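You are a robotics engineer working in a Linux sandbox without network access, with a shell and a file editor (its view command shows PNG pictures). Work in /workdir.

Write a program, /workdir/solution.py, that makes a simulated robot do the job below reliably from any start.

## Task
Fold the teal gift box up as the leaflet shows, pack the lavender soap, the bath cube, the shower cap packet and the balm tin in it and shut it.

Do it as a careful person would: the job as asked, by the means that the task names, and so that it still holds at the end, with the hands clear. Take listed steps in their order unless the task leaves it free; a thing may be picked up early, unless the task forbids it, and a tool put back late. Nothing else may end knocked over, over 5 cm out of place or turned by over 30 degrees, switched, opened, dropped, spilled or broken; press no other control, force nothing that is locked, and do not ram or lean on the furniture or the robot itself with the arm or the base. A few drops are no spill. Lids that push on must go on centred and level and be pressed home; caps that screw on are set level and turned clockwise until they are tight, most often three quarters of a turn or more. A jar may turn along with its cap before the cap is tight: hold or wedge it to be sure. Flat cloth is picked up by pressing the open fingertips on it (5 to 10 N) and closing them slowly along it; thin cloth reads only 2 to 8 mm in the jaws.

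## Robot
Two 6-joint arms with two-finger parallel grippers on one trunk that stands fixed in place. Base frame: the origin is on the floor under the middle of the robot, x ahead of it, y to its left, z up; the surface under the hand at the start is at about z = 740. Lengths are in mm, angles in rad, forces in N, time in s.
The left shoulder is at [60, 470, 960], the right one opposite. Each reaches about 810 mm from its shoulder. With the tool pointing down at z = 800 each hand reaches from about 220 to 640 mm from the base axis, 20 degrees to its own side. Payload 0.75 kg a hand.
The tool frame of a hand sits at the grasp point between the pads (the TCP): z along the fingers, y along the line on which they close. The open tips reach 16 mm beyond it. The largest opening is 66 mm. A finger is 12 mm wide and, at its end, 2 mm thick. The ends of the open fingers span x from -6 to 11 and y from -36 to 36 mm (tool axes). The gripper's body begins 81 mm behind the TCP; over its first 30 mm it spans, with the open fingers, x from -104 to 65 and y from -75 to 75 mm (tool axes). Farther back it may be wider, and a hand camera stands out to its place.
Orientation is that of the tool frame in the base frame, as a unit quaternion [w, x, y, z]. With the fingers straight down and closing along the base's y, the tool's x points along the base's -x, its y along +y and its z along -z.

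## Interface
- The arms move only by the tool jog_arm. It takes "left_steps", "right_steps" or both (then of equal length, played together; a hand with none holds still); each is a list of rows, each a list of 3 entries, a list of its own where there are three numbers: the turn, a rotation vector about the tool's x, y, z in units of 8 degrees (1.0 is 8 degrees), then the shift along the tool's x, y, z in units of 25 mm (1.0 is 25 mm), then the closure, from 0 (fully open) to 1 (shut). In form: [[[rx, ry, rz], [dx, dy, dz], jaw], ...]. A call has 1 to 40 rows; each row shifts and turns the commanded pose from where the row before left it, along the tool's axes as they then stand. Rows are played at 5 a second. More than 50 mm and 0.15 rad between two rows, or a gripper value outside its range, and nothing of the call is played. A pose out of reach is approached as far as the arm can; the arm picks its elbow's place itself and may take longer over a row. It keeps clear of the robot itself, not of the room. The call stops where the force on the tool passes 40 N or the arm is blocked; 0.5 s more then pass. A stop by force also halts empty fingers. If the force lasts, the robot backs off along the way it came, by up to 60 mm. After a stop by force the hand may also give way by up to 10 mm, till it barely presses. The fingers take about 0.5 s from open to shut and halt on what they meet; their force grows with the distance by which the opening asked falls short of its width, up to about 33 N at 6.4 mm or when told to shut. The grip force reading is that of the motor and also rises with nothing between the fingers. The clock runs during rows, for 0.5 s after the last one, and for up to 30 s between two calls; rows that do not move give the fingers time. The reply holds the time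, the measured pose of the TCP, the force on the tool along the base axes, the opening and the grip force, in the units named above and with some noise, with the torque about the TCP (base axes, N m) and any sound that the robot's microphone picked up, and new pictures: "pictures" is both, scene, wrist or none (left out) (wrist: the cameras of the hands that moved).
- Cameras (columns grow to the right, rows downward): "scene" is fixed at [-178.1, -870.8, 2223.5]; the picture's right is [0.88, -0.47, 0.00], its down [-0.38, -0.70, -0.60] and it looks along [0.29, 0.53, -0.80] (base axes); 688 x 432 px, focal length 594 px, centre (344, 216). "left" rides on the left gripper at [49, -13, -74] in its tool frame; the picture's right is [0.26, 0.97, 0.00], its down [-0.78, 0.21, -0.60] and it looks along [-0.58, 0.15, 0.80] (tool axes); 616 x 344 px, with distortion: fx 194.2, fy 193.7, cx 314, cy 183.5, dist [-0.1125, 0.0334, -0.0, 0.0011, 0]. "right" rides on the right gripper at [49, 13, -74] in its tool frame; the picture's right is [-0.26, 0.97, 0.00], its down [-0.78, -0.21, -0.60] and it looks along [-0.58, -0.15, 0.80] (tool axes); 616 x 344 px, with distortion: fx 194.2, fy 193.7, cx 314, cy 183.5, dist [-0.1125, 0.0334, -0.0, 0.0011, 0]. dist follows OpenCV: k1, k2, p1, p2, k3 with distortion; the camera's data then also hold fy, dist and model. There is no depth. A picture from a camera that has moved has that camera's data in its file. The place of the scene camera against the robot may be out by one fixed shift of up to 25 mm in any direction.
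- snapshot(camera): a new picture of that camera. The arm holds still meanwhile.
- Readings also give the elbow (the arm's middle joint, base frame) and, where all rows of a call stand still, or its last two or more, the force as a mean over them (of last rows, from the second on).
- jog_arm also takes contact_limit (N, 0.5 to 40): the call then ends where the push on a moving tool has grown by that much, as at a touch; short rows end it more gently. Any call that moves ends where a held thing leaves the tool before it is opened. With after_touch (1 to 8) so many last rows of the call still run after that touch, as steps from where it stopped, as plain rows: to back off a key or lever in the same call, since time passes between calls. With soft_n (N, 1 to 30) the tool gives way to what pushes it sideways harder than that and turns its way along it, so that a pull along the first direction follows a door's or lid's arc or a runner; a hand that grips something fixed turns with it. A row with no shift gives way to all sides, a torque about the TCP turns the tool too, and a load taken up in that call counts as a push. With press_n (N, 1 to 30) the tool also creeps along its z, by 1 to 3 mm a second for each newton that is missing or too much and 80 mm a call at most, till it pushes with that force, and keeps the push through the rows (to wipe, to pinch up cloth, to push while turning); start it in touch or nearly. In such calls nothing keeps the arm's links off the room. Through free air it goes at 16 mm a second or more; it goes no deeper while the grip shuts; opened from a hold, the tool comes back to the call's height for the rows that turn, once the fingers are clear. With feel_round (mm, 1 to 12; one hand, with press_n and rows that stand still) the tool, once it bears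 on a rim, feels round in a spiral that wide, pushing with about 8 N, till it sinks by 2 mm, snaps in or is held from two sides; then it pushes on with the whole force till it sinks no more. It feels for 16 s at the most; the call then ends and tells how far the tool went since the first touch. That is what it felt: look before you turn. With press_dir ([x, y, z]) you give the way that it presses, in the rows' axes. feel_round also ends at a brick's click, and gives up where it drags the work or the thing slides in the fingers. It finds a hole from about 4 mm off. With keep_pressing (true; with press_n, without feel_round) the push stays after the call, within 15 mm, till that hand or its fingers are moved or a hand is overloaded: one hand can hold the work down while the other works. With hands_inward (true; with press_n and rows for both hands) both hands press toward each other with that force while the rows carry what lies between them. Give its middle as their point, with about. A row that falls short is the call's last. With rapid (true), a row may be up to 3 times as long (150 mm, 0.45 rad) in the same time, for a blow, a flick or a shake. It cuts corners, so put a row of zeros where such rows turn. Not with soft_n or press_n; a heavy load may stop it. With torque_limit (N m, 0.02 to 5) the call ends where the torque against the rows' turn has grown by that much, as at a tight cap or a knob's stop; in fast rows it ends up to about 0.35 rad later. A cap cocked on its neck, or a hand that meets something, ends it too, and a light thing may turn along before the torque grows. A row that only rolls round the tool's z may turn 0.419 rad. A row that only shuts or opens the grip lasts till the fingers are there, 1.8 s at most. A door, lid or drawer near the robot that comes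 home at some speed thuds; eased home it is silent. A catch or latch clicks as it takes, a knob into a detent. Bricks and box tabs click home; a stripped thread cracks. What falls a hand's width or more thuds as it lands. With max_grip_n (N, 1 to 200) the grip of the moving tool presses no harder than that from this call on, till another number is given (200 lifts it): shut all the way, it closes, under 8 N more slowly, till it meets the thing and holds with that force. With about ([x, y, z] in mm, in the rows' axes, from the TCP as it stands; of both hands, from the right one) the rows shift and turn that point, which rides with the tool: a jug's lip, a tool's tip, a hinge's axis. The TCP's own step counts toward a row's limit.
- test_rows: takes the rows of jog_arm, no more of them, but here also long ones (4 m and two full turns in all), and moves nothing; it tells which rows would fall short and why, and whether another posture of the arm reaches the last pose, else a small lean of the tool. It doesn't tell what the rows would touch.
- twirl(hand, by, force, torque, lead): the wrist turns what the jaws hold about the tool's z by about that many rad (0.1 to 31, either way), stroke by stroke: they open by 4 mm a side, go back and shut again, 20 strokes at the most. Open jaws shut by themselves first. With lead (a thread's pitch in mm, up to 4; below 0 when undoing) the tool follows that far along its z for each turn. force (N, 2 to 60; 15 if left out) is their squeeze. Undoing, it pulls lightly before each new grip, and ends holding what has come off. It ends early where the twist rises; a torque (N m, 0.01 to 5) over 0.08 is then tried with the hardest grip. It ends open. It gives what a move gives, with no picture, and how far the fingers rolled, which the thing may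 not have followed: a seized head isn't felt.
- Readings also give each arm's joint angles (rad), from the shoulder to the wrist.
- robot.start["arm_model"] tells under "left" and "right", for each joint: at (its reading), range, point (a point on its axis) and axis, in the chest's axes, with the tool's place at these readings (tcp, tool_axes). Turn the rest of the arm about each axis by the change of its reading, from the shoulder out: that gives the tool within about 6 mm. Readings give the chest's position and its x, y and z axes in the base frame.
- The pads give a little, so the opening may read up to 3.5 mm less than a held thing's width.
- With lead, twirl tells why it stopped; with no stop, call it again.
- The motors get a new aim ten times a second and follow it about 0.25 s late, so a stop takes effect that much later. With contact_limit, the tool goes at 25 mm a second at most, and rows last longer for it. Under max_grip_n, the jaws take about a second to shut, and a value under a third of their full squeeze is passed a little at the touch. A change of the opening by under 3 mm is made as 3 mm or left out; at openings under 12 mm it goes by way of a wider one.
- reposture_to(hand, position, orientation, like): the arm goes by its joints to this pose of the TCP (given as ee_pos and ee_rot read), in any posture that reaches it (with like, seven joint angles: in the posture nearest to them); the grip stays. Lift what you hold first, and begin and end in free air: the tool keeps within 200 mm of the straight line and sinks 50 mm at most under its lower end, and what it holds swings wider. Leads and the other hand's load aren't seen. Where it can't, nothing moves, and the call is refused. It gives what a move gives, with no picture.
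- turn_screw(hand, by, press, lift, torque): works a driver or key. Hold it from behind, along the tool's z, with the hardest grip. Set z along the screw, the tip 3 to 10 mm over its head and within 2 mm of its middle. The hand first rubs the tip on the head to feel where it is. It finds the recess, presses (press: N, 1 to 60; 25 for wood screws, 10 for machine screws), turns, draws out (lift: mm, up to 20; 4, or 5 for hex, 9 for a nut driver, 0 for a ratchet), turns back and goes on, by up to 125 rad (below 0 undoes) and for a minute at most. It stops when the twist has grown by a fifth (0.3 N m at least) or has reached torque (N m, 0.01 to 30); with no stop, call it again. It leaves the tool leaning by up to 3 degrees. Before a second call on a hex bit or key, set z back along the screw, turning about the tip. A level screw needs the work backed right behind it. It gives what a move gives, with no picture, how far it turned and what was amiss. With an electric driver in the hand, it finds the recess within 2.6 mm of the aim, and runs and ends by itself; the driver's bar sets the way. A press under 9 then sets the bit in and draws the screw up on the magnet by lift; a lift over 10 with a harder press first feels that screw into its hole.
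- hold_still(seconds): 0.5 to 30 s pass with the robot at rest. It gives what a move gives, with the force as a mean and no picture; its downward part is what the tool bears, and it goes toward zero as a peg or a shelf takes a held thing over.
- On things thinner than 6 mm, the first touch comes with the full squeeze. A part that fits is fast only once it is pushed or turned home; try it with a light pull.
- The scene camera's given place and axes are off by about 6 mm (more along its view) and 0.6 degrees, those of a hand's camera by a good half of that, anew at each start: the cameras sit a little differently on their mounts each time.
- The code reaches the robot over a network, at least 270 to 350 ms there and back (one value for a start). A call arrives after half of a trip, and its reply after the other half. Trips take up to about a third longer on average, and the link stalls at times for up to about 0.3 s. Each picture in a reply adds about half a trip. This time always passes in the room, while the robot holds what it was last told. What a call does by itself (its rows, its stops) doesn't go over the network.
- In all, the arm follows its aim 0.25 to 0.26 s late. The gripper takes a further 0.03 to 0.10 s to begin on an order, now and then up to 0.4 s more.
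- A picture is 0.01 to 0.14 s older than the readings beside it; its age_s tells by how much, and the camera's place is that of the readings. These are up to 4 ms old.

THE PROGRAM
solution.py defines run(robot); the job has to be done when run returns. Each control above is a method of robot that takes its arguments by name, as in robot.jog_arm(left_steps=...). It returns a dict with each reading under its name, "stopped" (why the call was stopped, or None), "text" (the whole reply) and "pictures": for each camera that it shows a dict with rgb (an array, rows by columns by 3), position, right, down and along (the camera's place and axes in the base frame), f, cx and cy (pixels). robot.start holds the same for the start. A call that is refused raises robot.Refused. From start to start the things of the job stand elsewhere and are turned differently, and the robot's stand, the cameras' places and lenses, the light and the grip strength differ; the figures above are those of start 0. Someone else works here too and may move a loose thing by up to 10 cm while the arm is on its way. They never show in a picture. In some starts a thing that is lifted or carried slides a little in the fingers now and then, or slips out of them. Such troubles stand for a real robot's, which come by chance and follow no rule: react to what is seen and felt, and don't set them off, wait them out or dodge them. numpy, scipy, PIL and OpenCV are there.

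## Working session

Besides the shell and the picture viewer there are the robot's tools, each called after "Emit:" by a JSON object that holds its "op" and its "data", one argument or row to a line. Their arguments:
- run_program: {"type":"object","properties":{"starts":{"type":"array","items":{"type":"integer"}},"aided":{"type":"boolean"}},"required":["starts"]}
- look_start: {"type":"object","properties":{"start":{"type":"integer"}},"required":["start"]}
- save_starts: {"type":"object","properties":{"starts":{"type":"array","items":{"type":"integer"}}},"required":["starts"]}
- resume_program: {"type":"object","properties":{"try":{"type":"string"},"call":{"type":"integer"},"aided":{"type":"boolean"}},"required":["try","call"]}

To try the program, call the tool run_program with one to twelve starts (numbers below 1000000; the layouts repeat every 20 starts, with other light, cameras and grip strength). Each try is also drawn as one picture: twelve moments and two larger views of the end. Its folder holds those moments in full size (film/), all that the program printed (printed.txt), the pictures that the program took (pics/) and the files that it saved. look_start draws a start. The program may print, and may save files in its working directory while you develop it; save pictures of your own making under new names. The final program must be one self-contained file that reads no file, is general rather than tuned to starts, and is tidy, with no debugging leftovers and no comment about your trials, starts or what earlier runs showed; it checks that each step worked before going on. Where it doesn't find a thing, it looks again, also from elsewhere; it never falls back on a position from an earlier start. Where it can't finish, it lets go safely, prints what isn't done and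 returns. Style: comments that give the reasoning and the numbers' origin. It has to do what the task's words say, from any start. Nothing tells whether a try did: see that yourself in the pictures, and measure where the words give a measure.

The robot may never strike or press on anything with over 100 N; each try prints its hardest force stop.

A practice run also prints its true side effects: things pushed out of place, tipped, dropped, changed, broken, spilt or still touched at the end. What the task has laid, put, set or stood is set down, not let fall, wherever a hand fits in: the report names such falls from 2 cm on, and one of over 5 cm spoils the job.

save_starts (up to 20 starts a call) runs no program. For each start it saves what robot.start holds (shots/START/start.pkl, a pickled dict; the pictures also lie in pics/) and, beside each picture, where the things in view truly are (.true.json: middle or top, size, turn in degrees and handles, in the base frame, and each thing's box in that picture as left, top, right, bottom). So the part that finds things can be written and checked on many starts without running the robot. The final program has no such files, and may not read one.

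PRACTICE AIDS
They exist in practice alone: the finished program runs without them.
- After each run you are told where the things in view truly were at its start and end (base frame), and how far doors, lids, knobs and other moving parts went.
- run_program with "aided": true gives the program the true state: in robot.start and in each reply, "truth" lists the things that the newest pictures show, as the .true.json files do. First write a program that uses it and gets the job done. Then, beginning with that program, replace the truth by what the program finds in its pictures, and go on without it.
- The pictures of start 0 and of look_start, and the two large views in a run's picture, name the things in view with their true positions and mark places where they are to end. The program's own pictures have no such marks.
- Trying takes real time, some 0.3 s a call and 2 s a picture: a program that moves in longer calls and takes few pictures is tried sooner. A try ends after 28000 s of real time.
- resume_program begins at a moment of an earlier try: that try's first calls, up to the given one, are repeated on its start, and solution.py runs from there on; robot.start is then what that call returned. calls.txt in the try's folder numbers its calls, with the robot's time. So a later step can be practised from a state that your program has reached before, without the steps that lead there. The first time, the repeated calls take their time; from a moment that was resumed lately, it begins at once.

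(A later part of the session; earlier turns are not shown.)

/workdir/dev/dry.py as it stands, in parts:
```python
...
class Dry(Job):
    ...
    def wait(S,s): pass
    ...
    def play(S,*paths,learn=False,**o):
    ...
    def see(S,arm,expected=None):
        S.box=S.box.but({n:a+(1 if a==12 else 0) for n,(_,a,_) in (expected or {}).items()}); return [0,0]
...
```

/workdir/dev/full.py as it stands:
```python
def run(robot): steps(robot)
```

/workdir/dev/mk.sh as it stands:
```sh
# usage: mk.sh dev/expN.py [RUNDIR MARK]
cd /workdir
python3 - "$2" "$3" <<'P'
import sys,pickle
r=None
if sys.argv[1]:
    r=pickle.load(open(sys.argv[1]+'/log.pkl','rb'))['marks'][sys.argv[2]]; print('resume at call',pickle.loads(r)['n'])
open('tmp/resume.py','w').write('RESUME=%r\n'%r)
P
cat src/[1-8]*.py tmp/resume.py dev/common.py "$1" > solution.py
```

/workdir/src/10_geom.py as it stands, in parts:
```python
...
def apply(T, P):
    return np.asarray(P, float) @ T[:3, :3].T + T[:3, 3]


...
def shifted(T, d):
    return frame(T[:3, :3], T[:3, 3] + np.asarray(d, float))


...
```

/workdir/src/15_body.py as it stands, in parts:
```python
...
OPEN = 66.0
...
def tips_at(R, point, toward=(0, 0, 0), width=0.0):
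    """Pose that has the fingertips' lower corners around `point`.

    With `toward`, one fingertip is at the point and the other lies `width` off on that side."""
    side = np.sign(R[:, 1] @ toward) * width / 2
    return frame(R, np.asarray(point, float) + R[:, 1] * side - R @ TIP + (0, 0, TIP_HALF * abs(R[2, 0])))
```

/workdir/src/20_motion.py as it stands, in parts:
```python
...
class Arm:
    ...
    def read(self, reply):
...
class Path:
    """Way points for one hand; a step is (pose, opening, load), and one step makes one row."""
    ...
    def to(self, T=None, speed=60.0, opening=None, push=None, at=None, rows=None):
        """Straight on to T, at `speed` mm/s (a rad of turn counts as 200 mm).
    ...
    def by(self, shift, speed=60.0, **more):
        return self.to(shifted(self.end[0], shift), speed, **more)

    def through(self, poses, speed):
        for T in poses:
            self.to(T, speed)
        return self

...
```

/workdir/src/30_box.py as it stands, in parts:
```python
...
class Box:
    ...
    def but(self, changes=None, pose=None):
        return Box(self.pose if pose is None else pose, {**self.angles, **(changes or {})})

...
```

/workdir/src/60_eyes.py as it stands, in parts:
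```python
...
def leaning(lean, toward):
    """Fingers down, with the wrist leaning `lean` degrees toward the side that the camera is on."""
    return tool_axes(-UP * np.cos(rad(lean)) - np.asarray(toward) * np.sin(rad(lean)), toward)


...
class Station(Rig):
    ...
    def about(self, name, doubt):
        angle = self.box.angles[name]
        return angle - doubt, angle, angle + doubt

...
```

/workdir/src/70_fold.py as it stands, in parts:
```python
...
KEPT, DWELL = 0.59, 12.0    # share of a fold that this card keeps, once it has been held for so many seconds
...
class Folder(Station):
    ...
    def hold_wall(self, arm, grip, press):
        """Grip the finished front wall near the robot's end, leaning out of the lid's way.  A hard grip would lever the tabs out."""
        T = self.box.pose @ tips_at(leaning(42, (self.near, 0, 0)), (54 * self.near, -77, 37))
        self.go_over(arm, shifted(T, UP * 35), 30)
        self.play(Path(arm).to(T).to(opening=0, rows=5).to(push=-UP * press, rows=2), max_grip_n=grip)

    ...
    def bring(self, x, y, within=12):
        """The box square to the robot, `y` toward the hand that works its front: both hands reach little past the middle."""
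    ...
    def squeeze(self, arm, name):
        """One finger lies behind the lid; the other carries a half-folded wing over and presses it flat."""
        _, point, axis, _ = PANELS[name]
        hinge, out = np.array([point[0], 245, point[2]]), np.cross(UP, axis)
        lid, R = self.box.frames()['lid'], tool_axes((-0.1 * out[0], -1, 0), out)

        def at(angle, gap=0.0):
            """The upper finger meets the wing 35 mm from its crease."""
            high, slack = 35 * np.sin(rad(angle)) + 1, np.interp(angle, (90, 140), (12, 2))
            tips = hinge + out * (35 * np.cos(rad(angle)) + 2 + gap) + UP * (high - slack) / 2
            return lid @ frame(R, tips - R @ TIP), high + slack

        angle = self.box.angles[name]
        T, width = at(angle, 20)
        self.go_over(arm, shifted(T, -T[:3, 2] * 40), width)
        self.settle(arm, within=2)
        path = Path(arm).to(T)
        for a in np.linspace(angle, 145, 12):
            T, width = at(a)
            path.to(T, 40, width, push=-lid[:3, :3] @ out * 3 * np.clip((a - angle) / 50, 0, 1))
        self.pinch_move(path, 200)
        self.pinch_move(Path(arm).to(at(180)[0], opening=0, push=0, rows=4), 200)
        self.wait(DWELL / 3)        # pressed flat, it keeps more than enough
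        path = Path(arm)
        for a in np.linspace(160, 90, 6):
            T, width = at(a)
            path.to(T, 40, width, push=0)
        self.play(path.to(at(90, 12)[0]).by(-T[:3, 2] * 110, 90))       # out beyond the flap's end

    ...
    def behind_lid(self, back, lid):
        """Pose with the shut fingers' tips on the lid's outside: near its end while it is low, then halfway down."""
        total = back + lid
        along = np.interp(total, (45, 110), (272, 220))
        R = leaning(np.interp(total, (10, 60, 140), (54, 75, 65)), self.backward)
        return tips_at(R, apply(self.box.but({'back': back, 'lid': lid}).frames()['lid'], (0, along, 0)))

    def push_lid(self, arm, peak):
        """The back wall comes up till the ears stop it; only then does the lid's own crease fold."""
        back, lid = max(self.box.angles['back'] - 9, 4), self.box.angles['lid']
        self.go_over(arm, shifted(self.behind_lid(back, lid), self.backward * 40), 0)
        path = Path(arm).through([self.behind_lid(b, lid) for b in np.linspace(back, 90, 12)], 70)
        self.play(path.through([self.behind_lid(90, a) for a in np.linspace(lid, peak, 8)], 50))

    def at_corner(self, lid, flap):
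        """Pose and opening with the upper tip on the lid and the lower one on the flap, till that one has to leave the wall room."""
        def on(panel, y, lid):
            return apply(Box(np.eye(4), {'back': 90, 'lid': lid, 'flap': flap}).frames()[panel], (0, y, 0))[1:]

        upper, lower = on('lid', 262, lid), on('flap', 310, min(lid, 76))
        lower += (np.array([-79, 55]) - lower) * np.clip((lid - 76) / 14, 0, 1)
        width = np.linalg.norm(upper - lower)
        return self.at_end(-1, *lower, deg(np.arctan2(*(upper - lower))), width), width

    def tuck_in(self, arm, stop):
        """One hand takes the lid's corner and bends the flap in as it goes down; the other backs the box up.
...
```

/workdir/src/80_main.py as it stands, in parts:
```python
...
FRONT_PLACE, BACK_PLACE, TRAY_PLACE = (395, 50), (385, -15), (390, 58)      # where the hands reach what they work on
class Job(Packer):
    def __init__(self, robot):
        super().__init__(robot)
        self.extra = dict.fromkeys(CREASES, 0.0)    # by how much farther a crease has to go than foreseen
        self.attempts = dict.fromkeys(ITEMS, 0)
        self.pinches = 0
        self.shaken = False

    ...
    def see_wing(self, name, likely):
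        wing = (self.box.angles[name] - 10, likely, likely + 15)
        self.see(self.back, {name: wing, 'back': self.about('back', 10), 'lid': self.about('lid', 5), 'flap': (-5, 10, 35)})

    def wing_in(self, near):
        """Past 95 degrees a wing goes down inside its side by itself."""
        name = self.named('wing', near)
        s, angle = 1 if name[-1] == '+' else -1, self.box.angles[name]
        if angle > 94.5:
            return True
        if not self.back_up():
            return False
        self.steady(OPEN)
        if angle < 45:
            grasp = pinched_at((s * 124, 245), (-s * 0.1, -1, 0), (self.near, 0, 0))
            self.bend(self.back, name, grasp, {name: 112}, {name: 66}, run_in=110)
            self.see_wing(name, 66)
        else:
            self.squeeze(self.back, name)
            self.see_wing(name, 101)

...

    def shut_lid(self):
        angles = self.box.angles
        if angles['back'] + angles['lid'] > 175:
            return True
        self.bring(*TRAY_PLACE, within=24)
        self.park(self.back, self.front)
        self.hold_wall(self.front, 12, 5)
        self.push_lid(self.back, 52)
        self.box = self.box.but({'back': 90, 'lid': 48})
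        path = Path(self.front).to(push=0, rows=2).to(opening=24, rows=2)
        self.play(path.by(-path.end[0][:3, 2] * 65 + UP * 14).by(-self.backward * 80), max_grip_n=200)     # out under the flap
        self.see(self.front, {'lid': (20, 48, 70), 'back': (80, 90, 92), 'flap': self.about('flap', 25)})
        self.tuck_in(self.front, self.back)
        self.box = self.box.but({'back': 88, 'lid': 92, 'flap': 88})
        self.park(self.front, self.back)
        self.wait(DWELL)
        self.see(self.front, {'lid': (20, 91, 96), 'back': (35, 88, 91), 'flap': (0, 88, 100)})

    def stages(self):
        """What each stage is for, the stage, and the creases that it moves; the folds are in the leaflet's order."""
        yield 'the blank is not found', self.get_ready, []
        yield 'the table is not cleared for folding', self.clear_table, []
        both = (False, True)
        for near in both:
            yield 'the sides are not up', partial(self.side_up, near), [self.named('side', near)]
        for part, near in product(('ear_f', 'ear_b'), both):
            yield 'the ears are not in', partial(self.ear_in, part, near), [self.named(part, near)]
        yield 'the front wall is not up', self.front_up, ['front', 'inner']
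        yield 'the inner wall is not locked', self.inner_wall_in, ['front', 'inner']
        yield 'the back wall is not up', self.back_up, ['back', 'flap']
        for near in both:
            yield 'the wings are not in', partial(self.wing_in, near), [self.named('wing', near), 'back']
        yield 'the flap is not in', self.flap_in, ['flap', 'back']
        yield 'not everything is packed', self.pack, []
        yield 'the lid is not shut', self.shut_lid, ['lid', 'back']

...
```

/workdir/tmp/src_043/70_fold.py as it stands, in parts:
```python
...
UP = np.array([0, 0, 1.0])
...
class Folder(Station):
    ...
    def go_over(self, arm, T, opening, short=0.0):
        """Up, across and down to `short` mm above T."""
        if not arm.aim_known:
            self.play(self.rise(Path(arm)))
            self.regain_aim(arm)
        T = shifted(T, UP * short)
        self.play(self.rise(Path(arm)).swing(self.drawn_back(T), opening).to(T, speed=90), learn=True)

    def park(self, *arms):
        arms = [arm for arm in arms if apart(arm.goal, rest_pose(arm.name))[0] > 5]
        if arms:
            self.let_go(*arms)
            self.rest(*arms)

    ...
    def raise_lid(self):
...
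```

View /workdir/tmp/v.png

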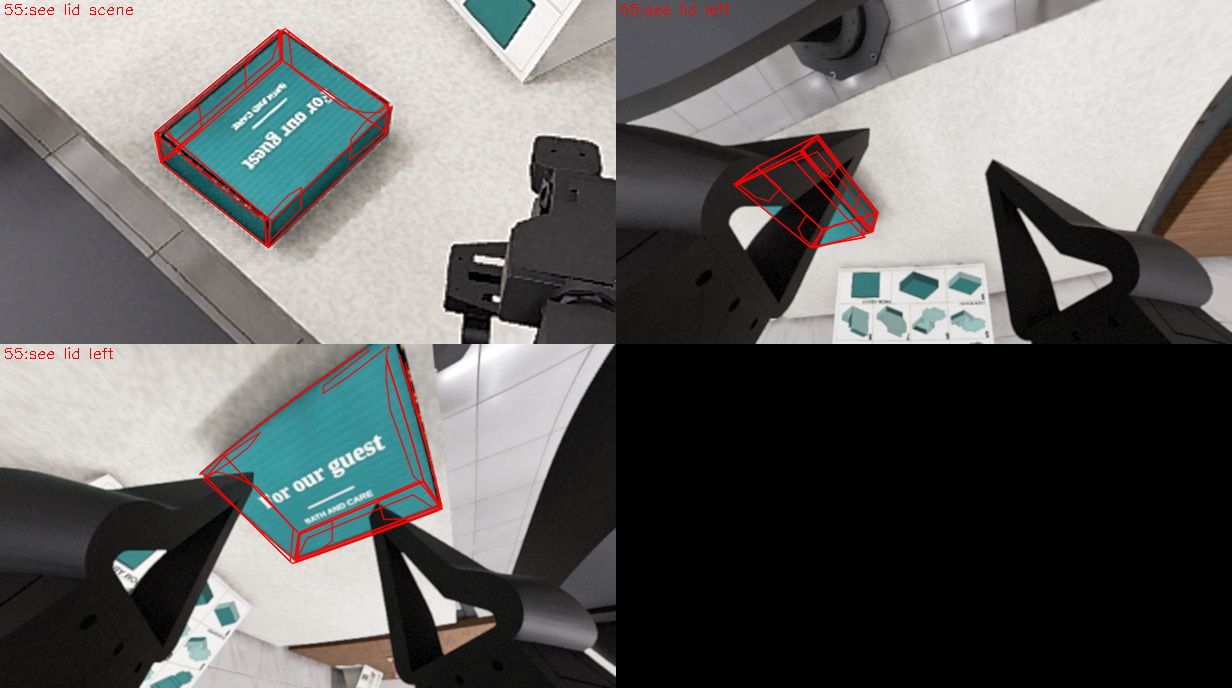

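```bash
cd /workdir; python3 - <<'EOF'
p='src/80_main.py'; s=open(p).read()
old=s[s.index("    def shut_lid(self):"):s.index("    def stages(self):")]
new='''    def shut_lid(self):
        """A lid whose flap has missed springs wide open.  One that seems nearly shut only needs another push."""
        gape = 180 - self.box.angles['back'] - self.box.angles['lid']
        if gape < 4 + 2 * self.pushes:      # teal on teal, the edges are only found within some degrees
            return True
        if gape < 25:
            self.pushes += 1
            self.press_lid(self.front)
        else:
            self.bring(*TRAY_PLACE, within=24)
            self.park(self.back, self.front)
            self.raise_lid(self.back, self.front)
            self.see(self.front, {'lid': (20, 48, 70), 'back': (80, 90, 92), 'flap': self.about('flap', 25)})
            self.tuck_in(self.front, self.back)
        self.box = self.box.but({'back': 88, 'lid': 92, 'flap': 88})
        self.park(self.front, self.back)
        self.wait(DWELL)
        self.see(self.front, {'lid': (20, 91, 96), 'back': (35, 88, 91), 'flap': (0, 88, 100)})

'''
s=s.replace(old,new)
s=s.replace("        self.pinches = 0\n        self.shaken","        self.pinches = self.pushes = 0\n        self.shaken")
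s=s.replace('''        """Past 95 degrees a wing goes down inside its side by itself."""''','''        """Past square, a wing goes down inside its side by itself."""''').replace("if angle > 94.5:","if angle > 92:").replace("self.see_wing(name, 101)","self.see_wing(name, 97)")
open(p,'w').write(s)
p='src/70_fold.py'; s=open(p).read()
old=s[s.index("    def push_lid(self, arm, peak):"):s.index("    def at_corner(")]
new='''    def raise_lid(self, arm, holder):
        """The back wall comes up till the ears stop it; only then does the lid's own crease fold.  The hand stays behind it."""
        self.hold_wall(holder, 12, 5)
        back, lid = max(self.box.angles['back'] - 9, 4), self.box.angles['lid']
        self.go_over(arm, shifted(self.behind_lid(back, lid), self.backward * 40), 0)
        path = Path(arm).through([self.behind_lid(b, lid) for b in np.linspace(back, 90, 12)], 70)
        self.play(path.through([self.behind_lid(90, a) for a in np.linspace(lid, 52, 8)], 50))
        self.box = self.box.but({'back': 90, 'lid': 48})
        path = Path(holder).to(push=0, rows=2).to(opening=24, rows=2)
        self.play(path.by(-path.end[0][:3, 2] * 65 + UP * 14).by(-self.backward * 80), max_grip_n=200)     # out under the flap

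'''
s=s.replace(old,new)
s=s.rstrip('\n')+'''

    def press_lid(self, arm):
        """Right over the flap, which has to slide down the front wall."""
        R = leaning(20, -self.backward)
        T = tips_at(R, apply(self.box.pose, (0, -62, 55)))
        self.go_over(arm, shifted(T, UP * 45), OPEN)
        self.play(Path(arm).to(T, 25).to(push=-UP * 6, rows=3))
        self.wait(DWELL)
'''
s=s.replace("self.wait(DWELL / 3)        # pressed flat, it keeps more than enough","self.wait(0.7)      # held flat for longer, it would keep over 100 degrees")
open(p,'w').write(s)
EOF
cat dev/dry.py | head -60; cat dev/dall.sh
```

```text
# dry run of the whole job with an ideal robot: reports reach failures and clearances.  usage: dry.py STARTS [v]
exec(open('/workdir/dev/lib.py').read())
_p=print; W={}
def print(*a,**k): _p('    ',*a)
def note(k,v,where):
    if v<W.get(k,(1e9,))[0]: W[k]=(v,where)
class Dry(Job):
    def picture(S,c): return S.robot.start['pictures'][c]
    def wait(S,s): pass
    def regain_aim(S,a): a.aim_known=True
    def settle(S,*a,**k): pass
    def play(S,*paths,learn=False,**o):
        rows=max(len(p.steps) for p in paths); plans=[S.aims(p,rows) for p in paths]; f=sys._getframe(1)
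        while f.f_code.co_name in('pinch_move','go_over','press_on'): f=f.f_back
        who=S.stage+'/'+f.f_code.co_name+('' if f is sys._getframe(1) else '*')
        for k in range(0,rows,2):
            now={h:(a.goal,a.opening) for h,a in S.arms.items()}
            for p,pl in zip(paths,plans):
                T,w,_=(p.steps+[p.end]*rows)[k]; now[p.arm.name]=(T,w); q=pl[0][k][0]
                P=apply(T,block_points(gripper_blocks(w))); body=apply(T,block_points(gripper_blocks(w,False)))
                note('plat',gap_to_blocks(P,PLATFORM),who); note('table',body[:,2].min()-740,who)
                if 'clear' not in who and 'pack' not in who: note('leaf',((600-P[:,0])+(P[:,2]-740)*.4).min(),who)
                Wp=T[:3,3]-199.8*T[:3,2]-SHOULDER[p.arm.name]; note('reach',605.8-np.linalg.norm(Wp),who); note('joint',1000*np.minimum(q-Q_LOW,Q_HIGH-q)[[0,1,3,4,5]].min(),who); note('q4',1000*abs(q[4]),who)
                if 'clear' not in who and 'pack' not in who and 'shut' not in who and S.items: note('item',gap_to_blocks(apply(inv(T),np.vstack([apply(i.pose,block_points(i.block)) for i in S.items.values()])),gripper_blocks(w)),who)
            note('hands',gap_between_hands(*now['left'],*now['right']),who)
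        for p,(aims,q,way) in zip(paths,plans):
            a=p.arm; a.q=q; a.aim=q; a.goal,a.opening,a.load=p.end; a.width=a.opening+(5 if 0<a.opening<66 else 0); a.aim_known=True
            if S.held and a.opening==0: a.width=S.held
        S.heard+='click'*(S.stage=='inner' and 'press_tabs' in who); S.rows+=rows+3
    def calibrate(S):
        b=S.th['teal gift box']; S.box=Box(on_table(*b['centre'][:2],rad(b['yaw'])))
        for a in S.arms.values(): a.offset=S.rng.normal(size=6)*[.015,.015,.015,.04,.04,.04]*NOISE; a.goal=a.pose
        S.play(*[Path(a).swing(rest_pose(a.name),OPEN) for a in S.arms.values()])
        S.true={n:Item(n,frame(Rz(rad(S.th[n]['yaw'])),np.r_[S.th[n]['centre'][:2],S.ground(np.array(S.th[n]['centre']))])) for n in ITEMS}; return True
    def drag(S,goal):
        Job.drag(S,goal); S.box=S.box.but(pose=goal@frame(Rz(S.rng.uniform(-.06,.06)*NOISE),np.r_[S.rng.uniform(-8,8,2)*NOISE,0]))
    def see(S,arm,expected=None):
        S.box=S.box.but({n:a+(1 if a==12 else 0) for n,(_,a,_) in (expected or {}).items()}); return [0,0]
    def look(S,*c): return [0]*len(c)
    def low_course(S,arm,item,grasp,start,goal):
        c=Job.low_course(S,arm,item,grasp,start,goal); S.true[item.name]=Item(item.name,goal)
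        S.moves.append('%s%.0f/%.0f'%(item.name.split()[1][:3],deg(np.arccos(-grasp[2,2])),max(apply(T,TIP)[2] for T in c)-744)); return c
    def move_item(S,name,goals): S.held=ITEMS[name][0][1]-1; Job.move_item(S,name,goals); S.held=0
def spot_item(view,name,ground): return ground.__self__.true[name],0
NOISE=1
for st in eval('[%s]'%sys.argv[1]):
    s0,th=start(st)
    class Fake: start=s0; Refused=KeyError
    S=Dry(Fake); S.th=th; S.rng=np.random.default_rng(st); S.held=0; S.moves=[]; S.rows=0; W.clear()
    for n,(lack,stage,creases) in zip('ready clear sideF sideN earfF earfN earbF earbN front inner back wingF wingN flap pack shut'.split(),S.stages()):
        S.stage=n
        if not S.finish(stage,creases): _p('  NOT DONE',n); break
    lim=dict(plat=15,table=8,leaf=0,reach=8,joint=60,q4=200,item=8,hands=8)
    _p(st,'%ds'%(S.rows/5),*S.moves,'|',' | '.join('%s %.0f %s'%(k,v,w) for k,(v,w) in W.items() if v<lim[k] or len(sys.argv)>2))
cd /workdir
(python3 dev/dry.py 0,1,2,3,4,5,6,7,8,9 $1 > tmp/d1.txt 2>&1 &  python3 dev/dry.py 10,11,12,13,14,15,16,17,18,19 $1 > tmp/d2.txt 2>&1; wait); cat tmp/d1.txt tmp/d2.txt | uniq | cut -c1-260
```

```bash
cd /workdir; sed -i "s/        S.box=S.box.but({n:a+(1 if a==12 else 0) for n,(_,a,_) in (expected or {}).items()}); return \[0,0\]/        S.box=S.box.but({n:a+(1 if a==12 else 0)-6*(n=='lid' and a==91 and not S.pushes) for n,(_,a,_) in (expected or {}).items()}); return [0,0]/" dev/dry.py; time sh dev/dall.sh; sh dev/mk.sh dev/full.py
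```

```text
0 704s cap0/13 cub0/13 soa0/63 cub12/120 tin0/63 cap0/119 | 
1 754s cap0/13 cub0/13 tin0/13 soa0/63 cub12/118 tin0/63 cap0/120 | plat 14 shut/raise_lid | leaf -6 wingF/bend | joint 42 pack/carry | q4 148 inner/bend
2 712s cap0/13 tin0/13 soa0/63 cub12/120 tin0/63 cap0/120 | q4 150 inner/bend
3 729s cap0/13 cub0/13 soa0/63 cub12/119 tin0/63 cap0/120 | leaf -6 wingF/bend | joint 44 pack/carry
4 771s cap0/13 soa0/13 tin0/13 cub32/15 soa0/63 cub12/119 tin0/63 cap0/120 | joint 37 pack/carry
5 779s tin0/13 cub0/13 soa0/13 cap0/13 soa0/63 cub22/120 tin0/63 cap0/119 | q4 164 inner/bend
6 740s cub0/13 tin0/13 cap42/38 soa0/63 cub12/119 tin0/63 cap0/118 | joint 45 pack/carry | q4 123 clear/carry
7 737s tin0/13 cap0/13 soa0/120 cub0/63 tin12/120 cap0/63 | leaf -10 wingF/bend | q4 172 inner/bend
8 737s cub0/13 cap32/35 soa0/63 cub22/121 tin0/63 cap0/119 | joint 41 clear/move_item | q4 91 clear/carry
9 757s cub0/13 soa0/13 tin0/13 soa0/66 cub12/118 tin0/63 cap0/118 | plat 12 shut/raise_lid | leaf -0 wingF/bend | q4 141 inner/bend
10 768s cap0/13 cub0/13 tin0/13 soa0/13 soa0/63 cub22/119 tin0/63 cap0/119 | 
11 730s tin0/13 cap0/13 soa0/63 cub22/95 tin0/63 cap0/119 | 
12 781s cub12/13 tin0/13 soa0/13 cap0/34 soa0/63 cub12/119 tin0/63 cap0/118 | joint 49 pack/carry
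13 773s cap0/13 tin0/13 cub0/13 soa0/13 soa0/63 cub22/120 tin0/63 cap0/120 | plat 13 shut/raise_lid | q4 149 inner/bend
14 737s cub0/13 tin0/31 soa12/63 cub22/120 tin0/63 cap0/119 | leaf -6 wingF/bend | reach 8 shut/park* | joint 54 wingF/squeeze*
15 722s soa0/13 soa0/63 cub22/109 tin0/63 cap0/108 | 
16 761s cub0/13 soa0/13 cap0/13 soa0/63 cub12/120 tin0/63 cap0/120 | leaf -4 wingF/bend | joint 51 pack/carry | q4 138 inner/bend
17 748s cap0/13 cub0/13 soa0/13 soa0/63 cub22/120 tin0/63 cap0/119 | leaf -6 wingF/bend
18 734s cub12/13 cap22/34 soa0/63 cub22/119 tin0/63 cap0/119 | leaf -14 wingF/bend | q4 125 inner/bend
19 756s cub0/27 soa0/13 tin0/13 soa0/63 cub22/119 tin0/63 cap0/118 | leaf -2 wingF/bend | q4 181 inner/bend
real	1m15.573s
user	2m27.263s
sys	0m0.318s
```

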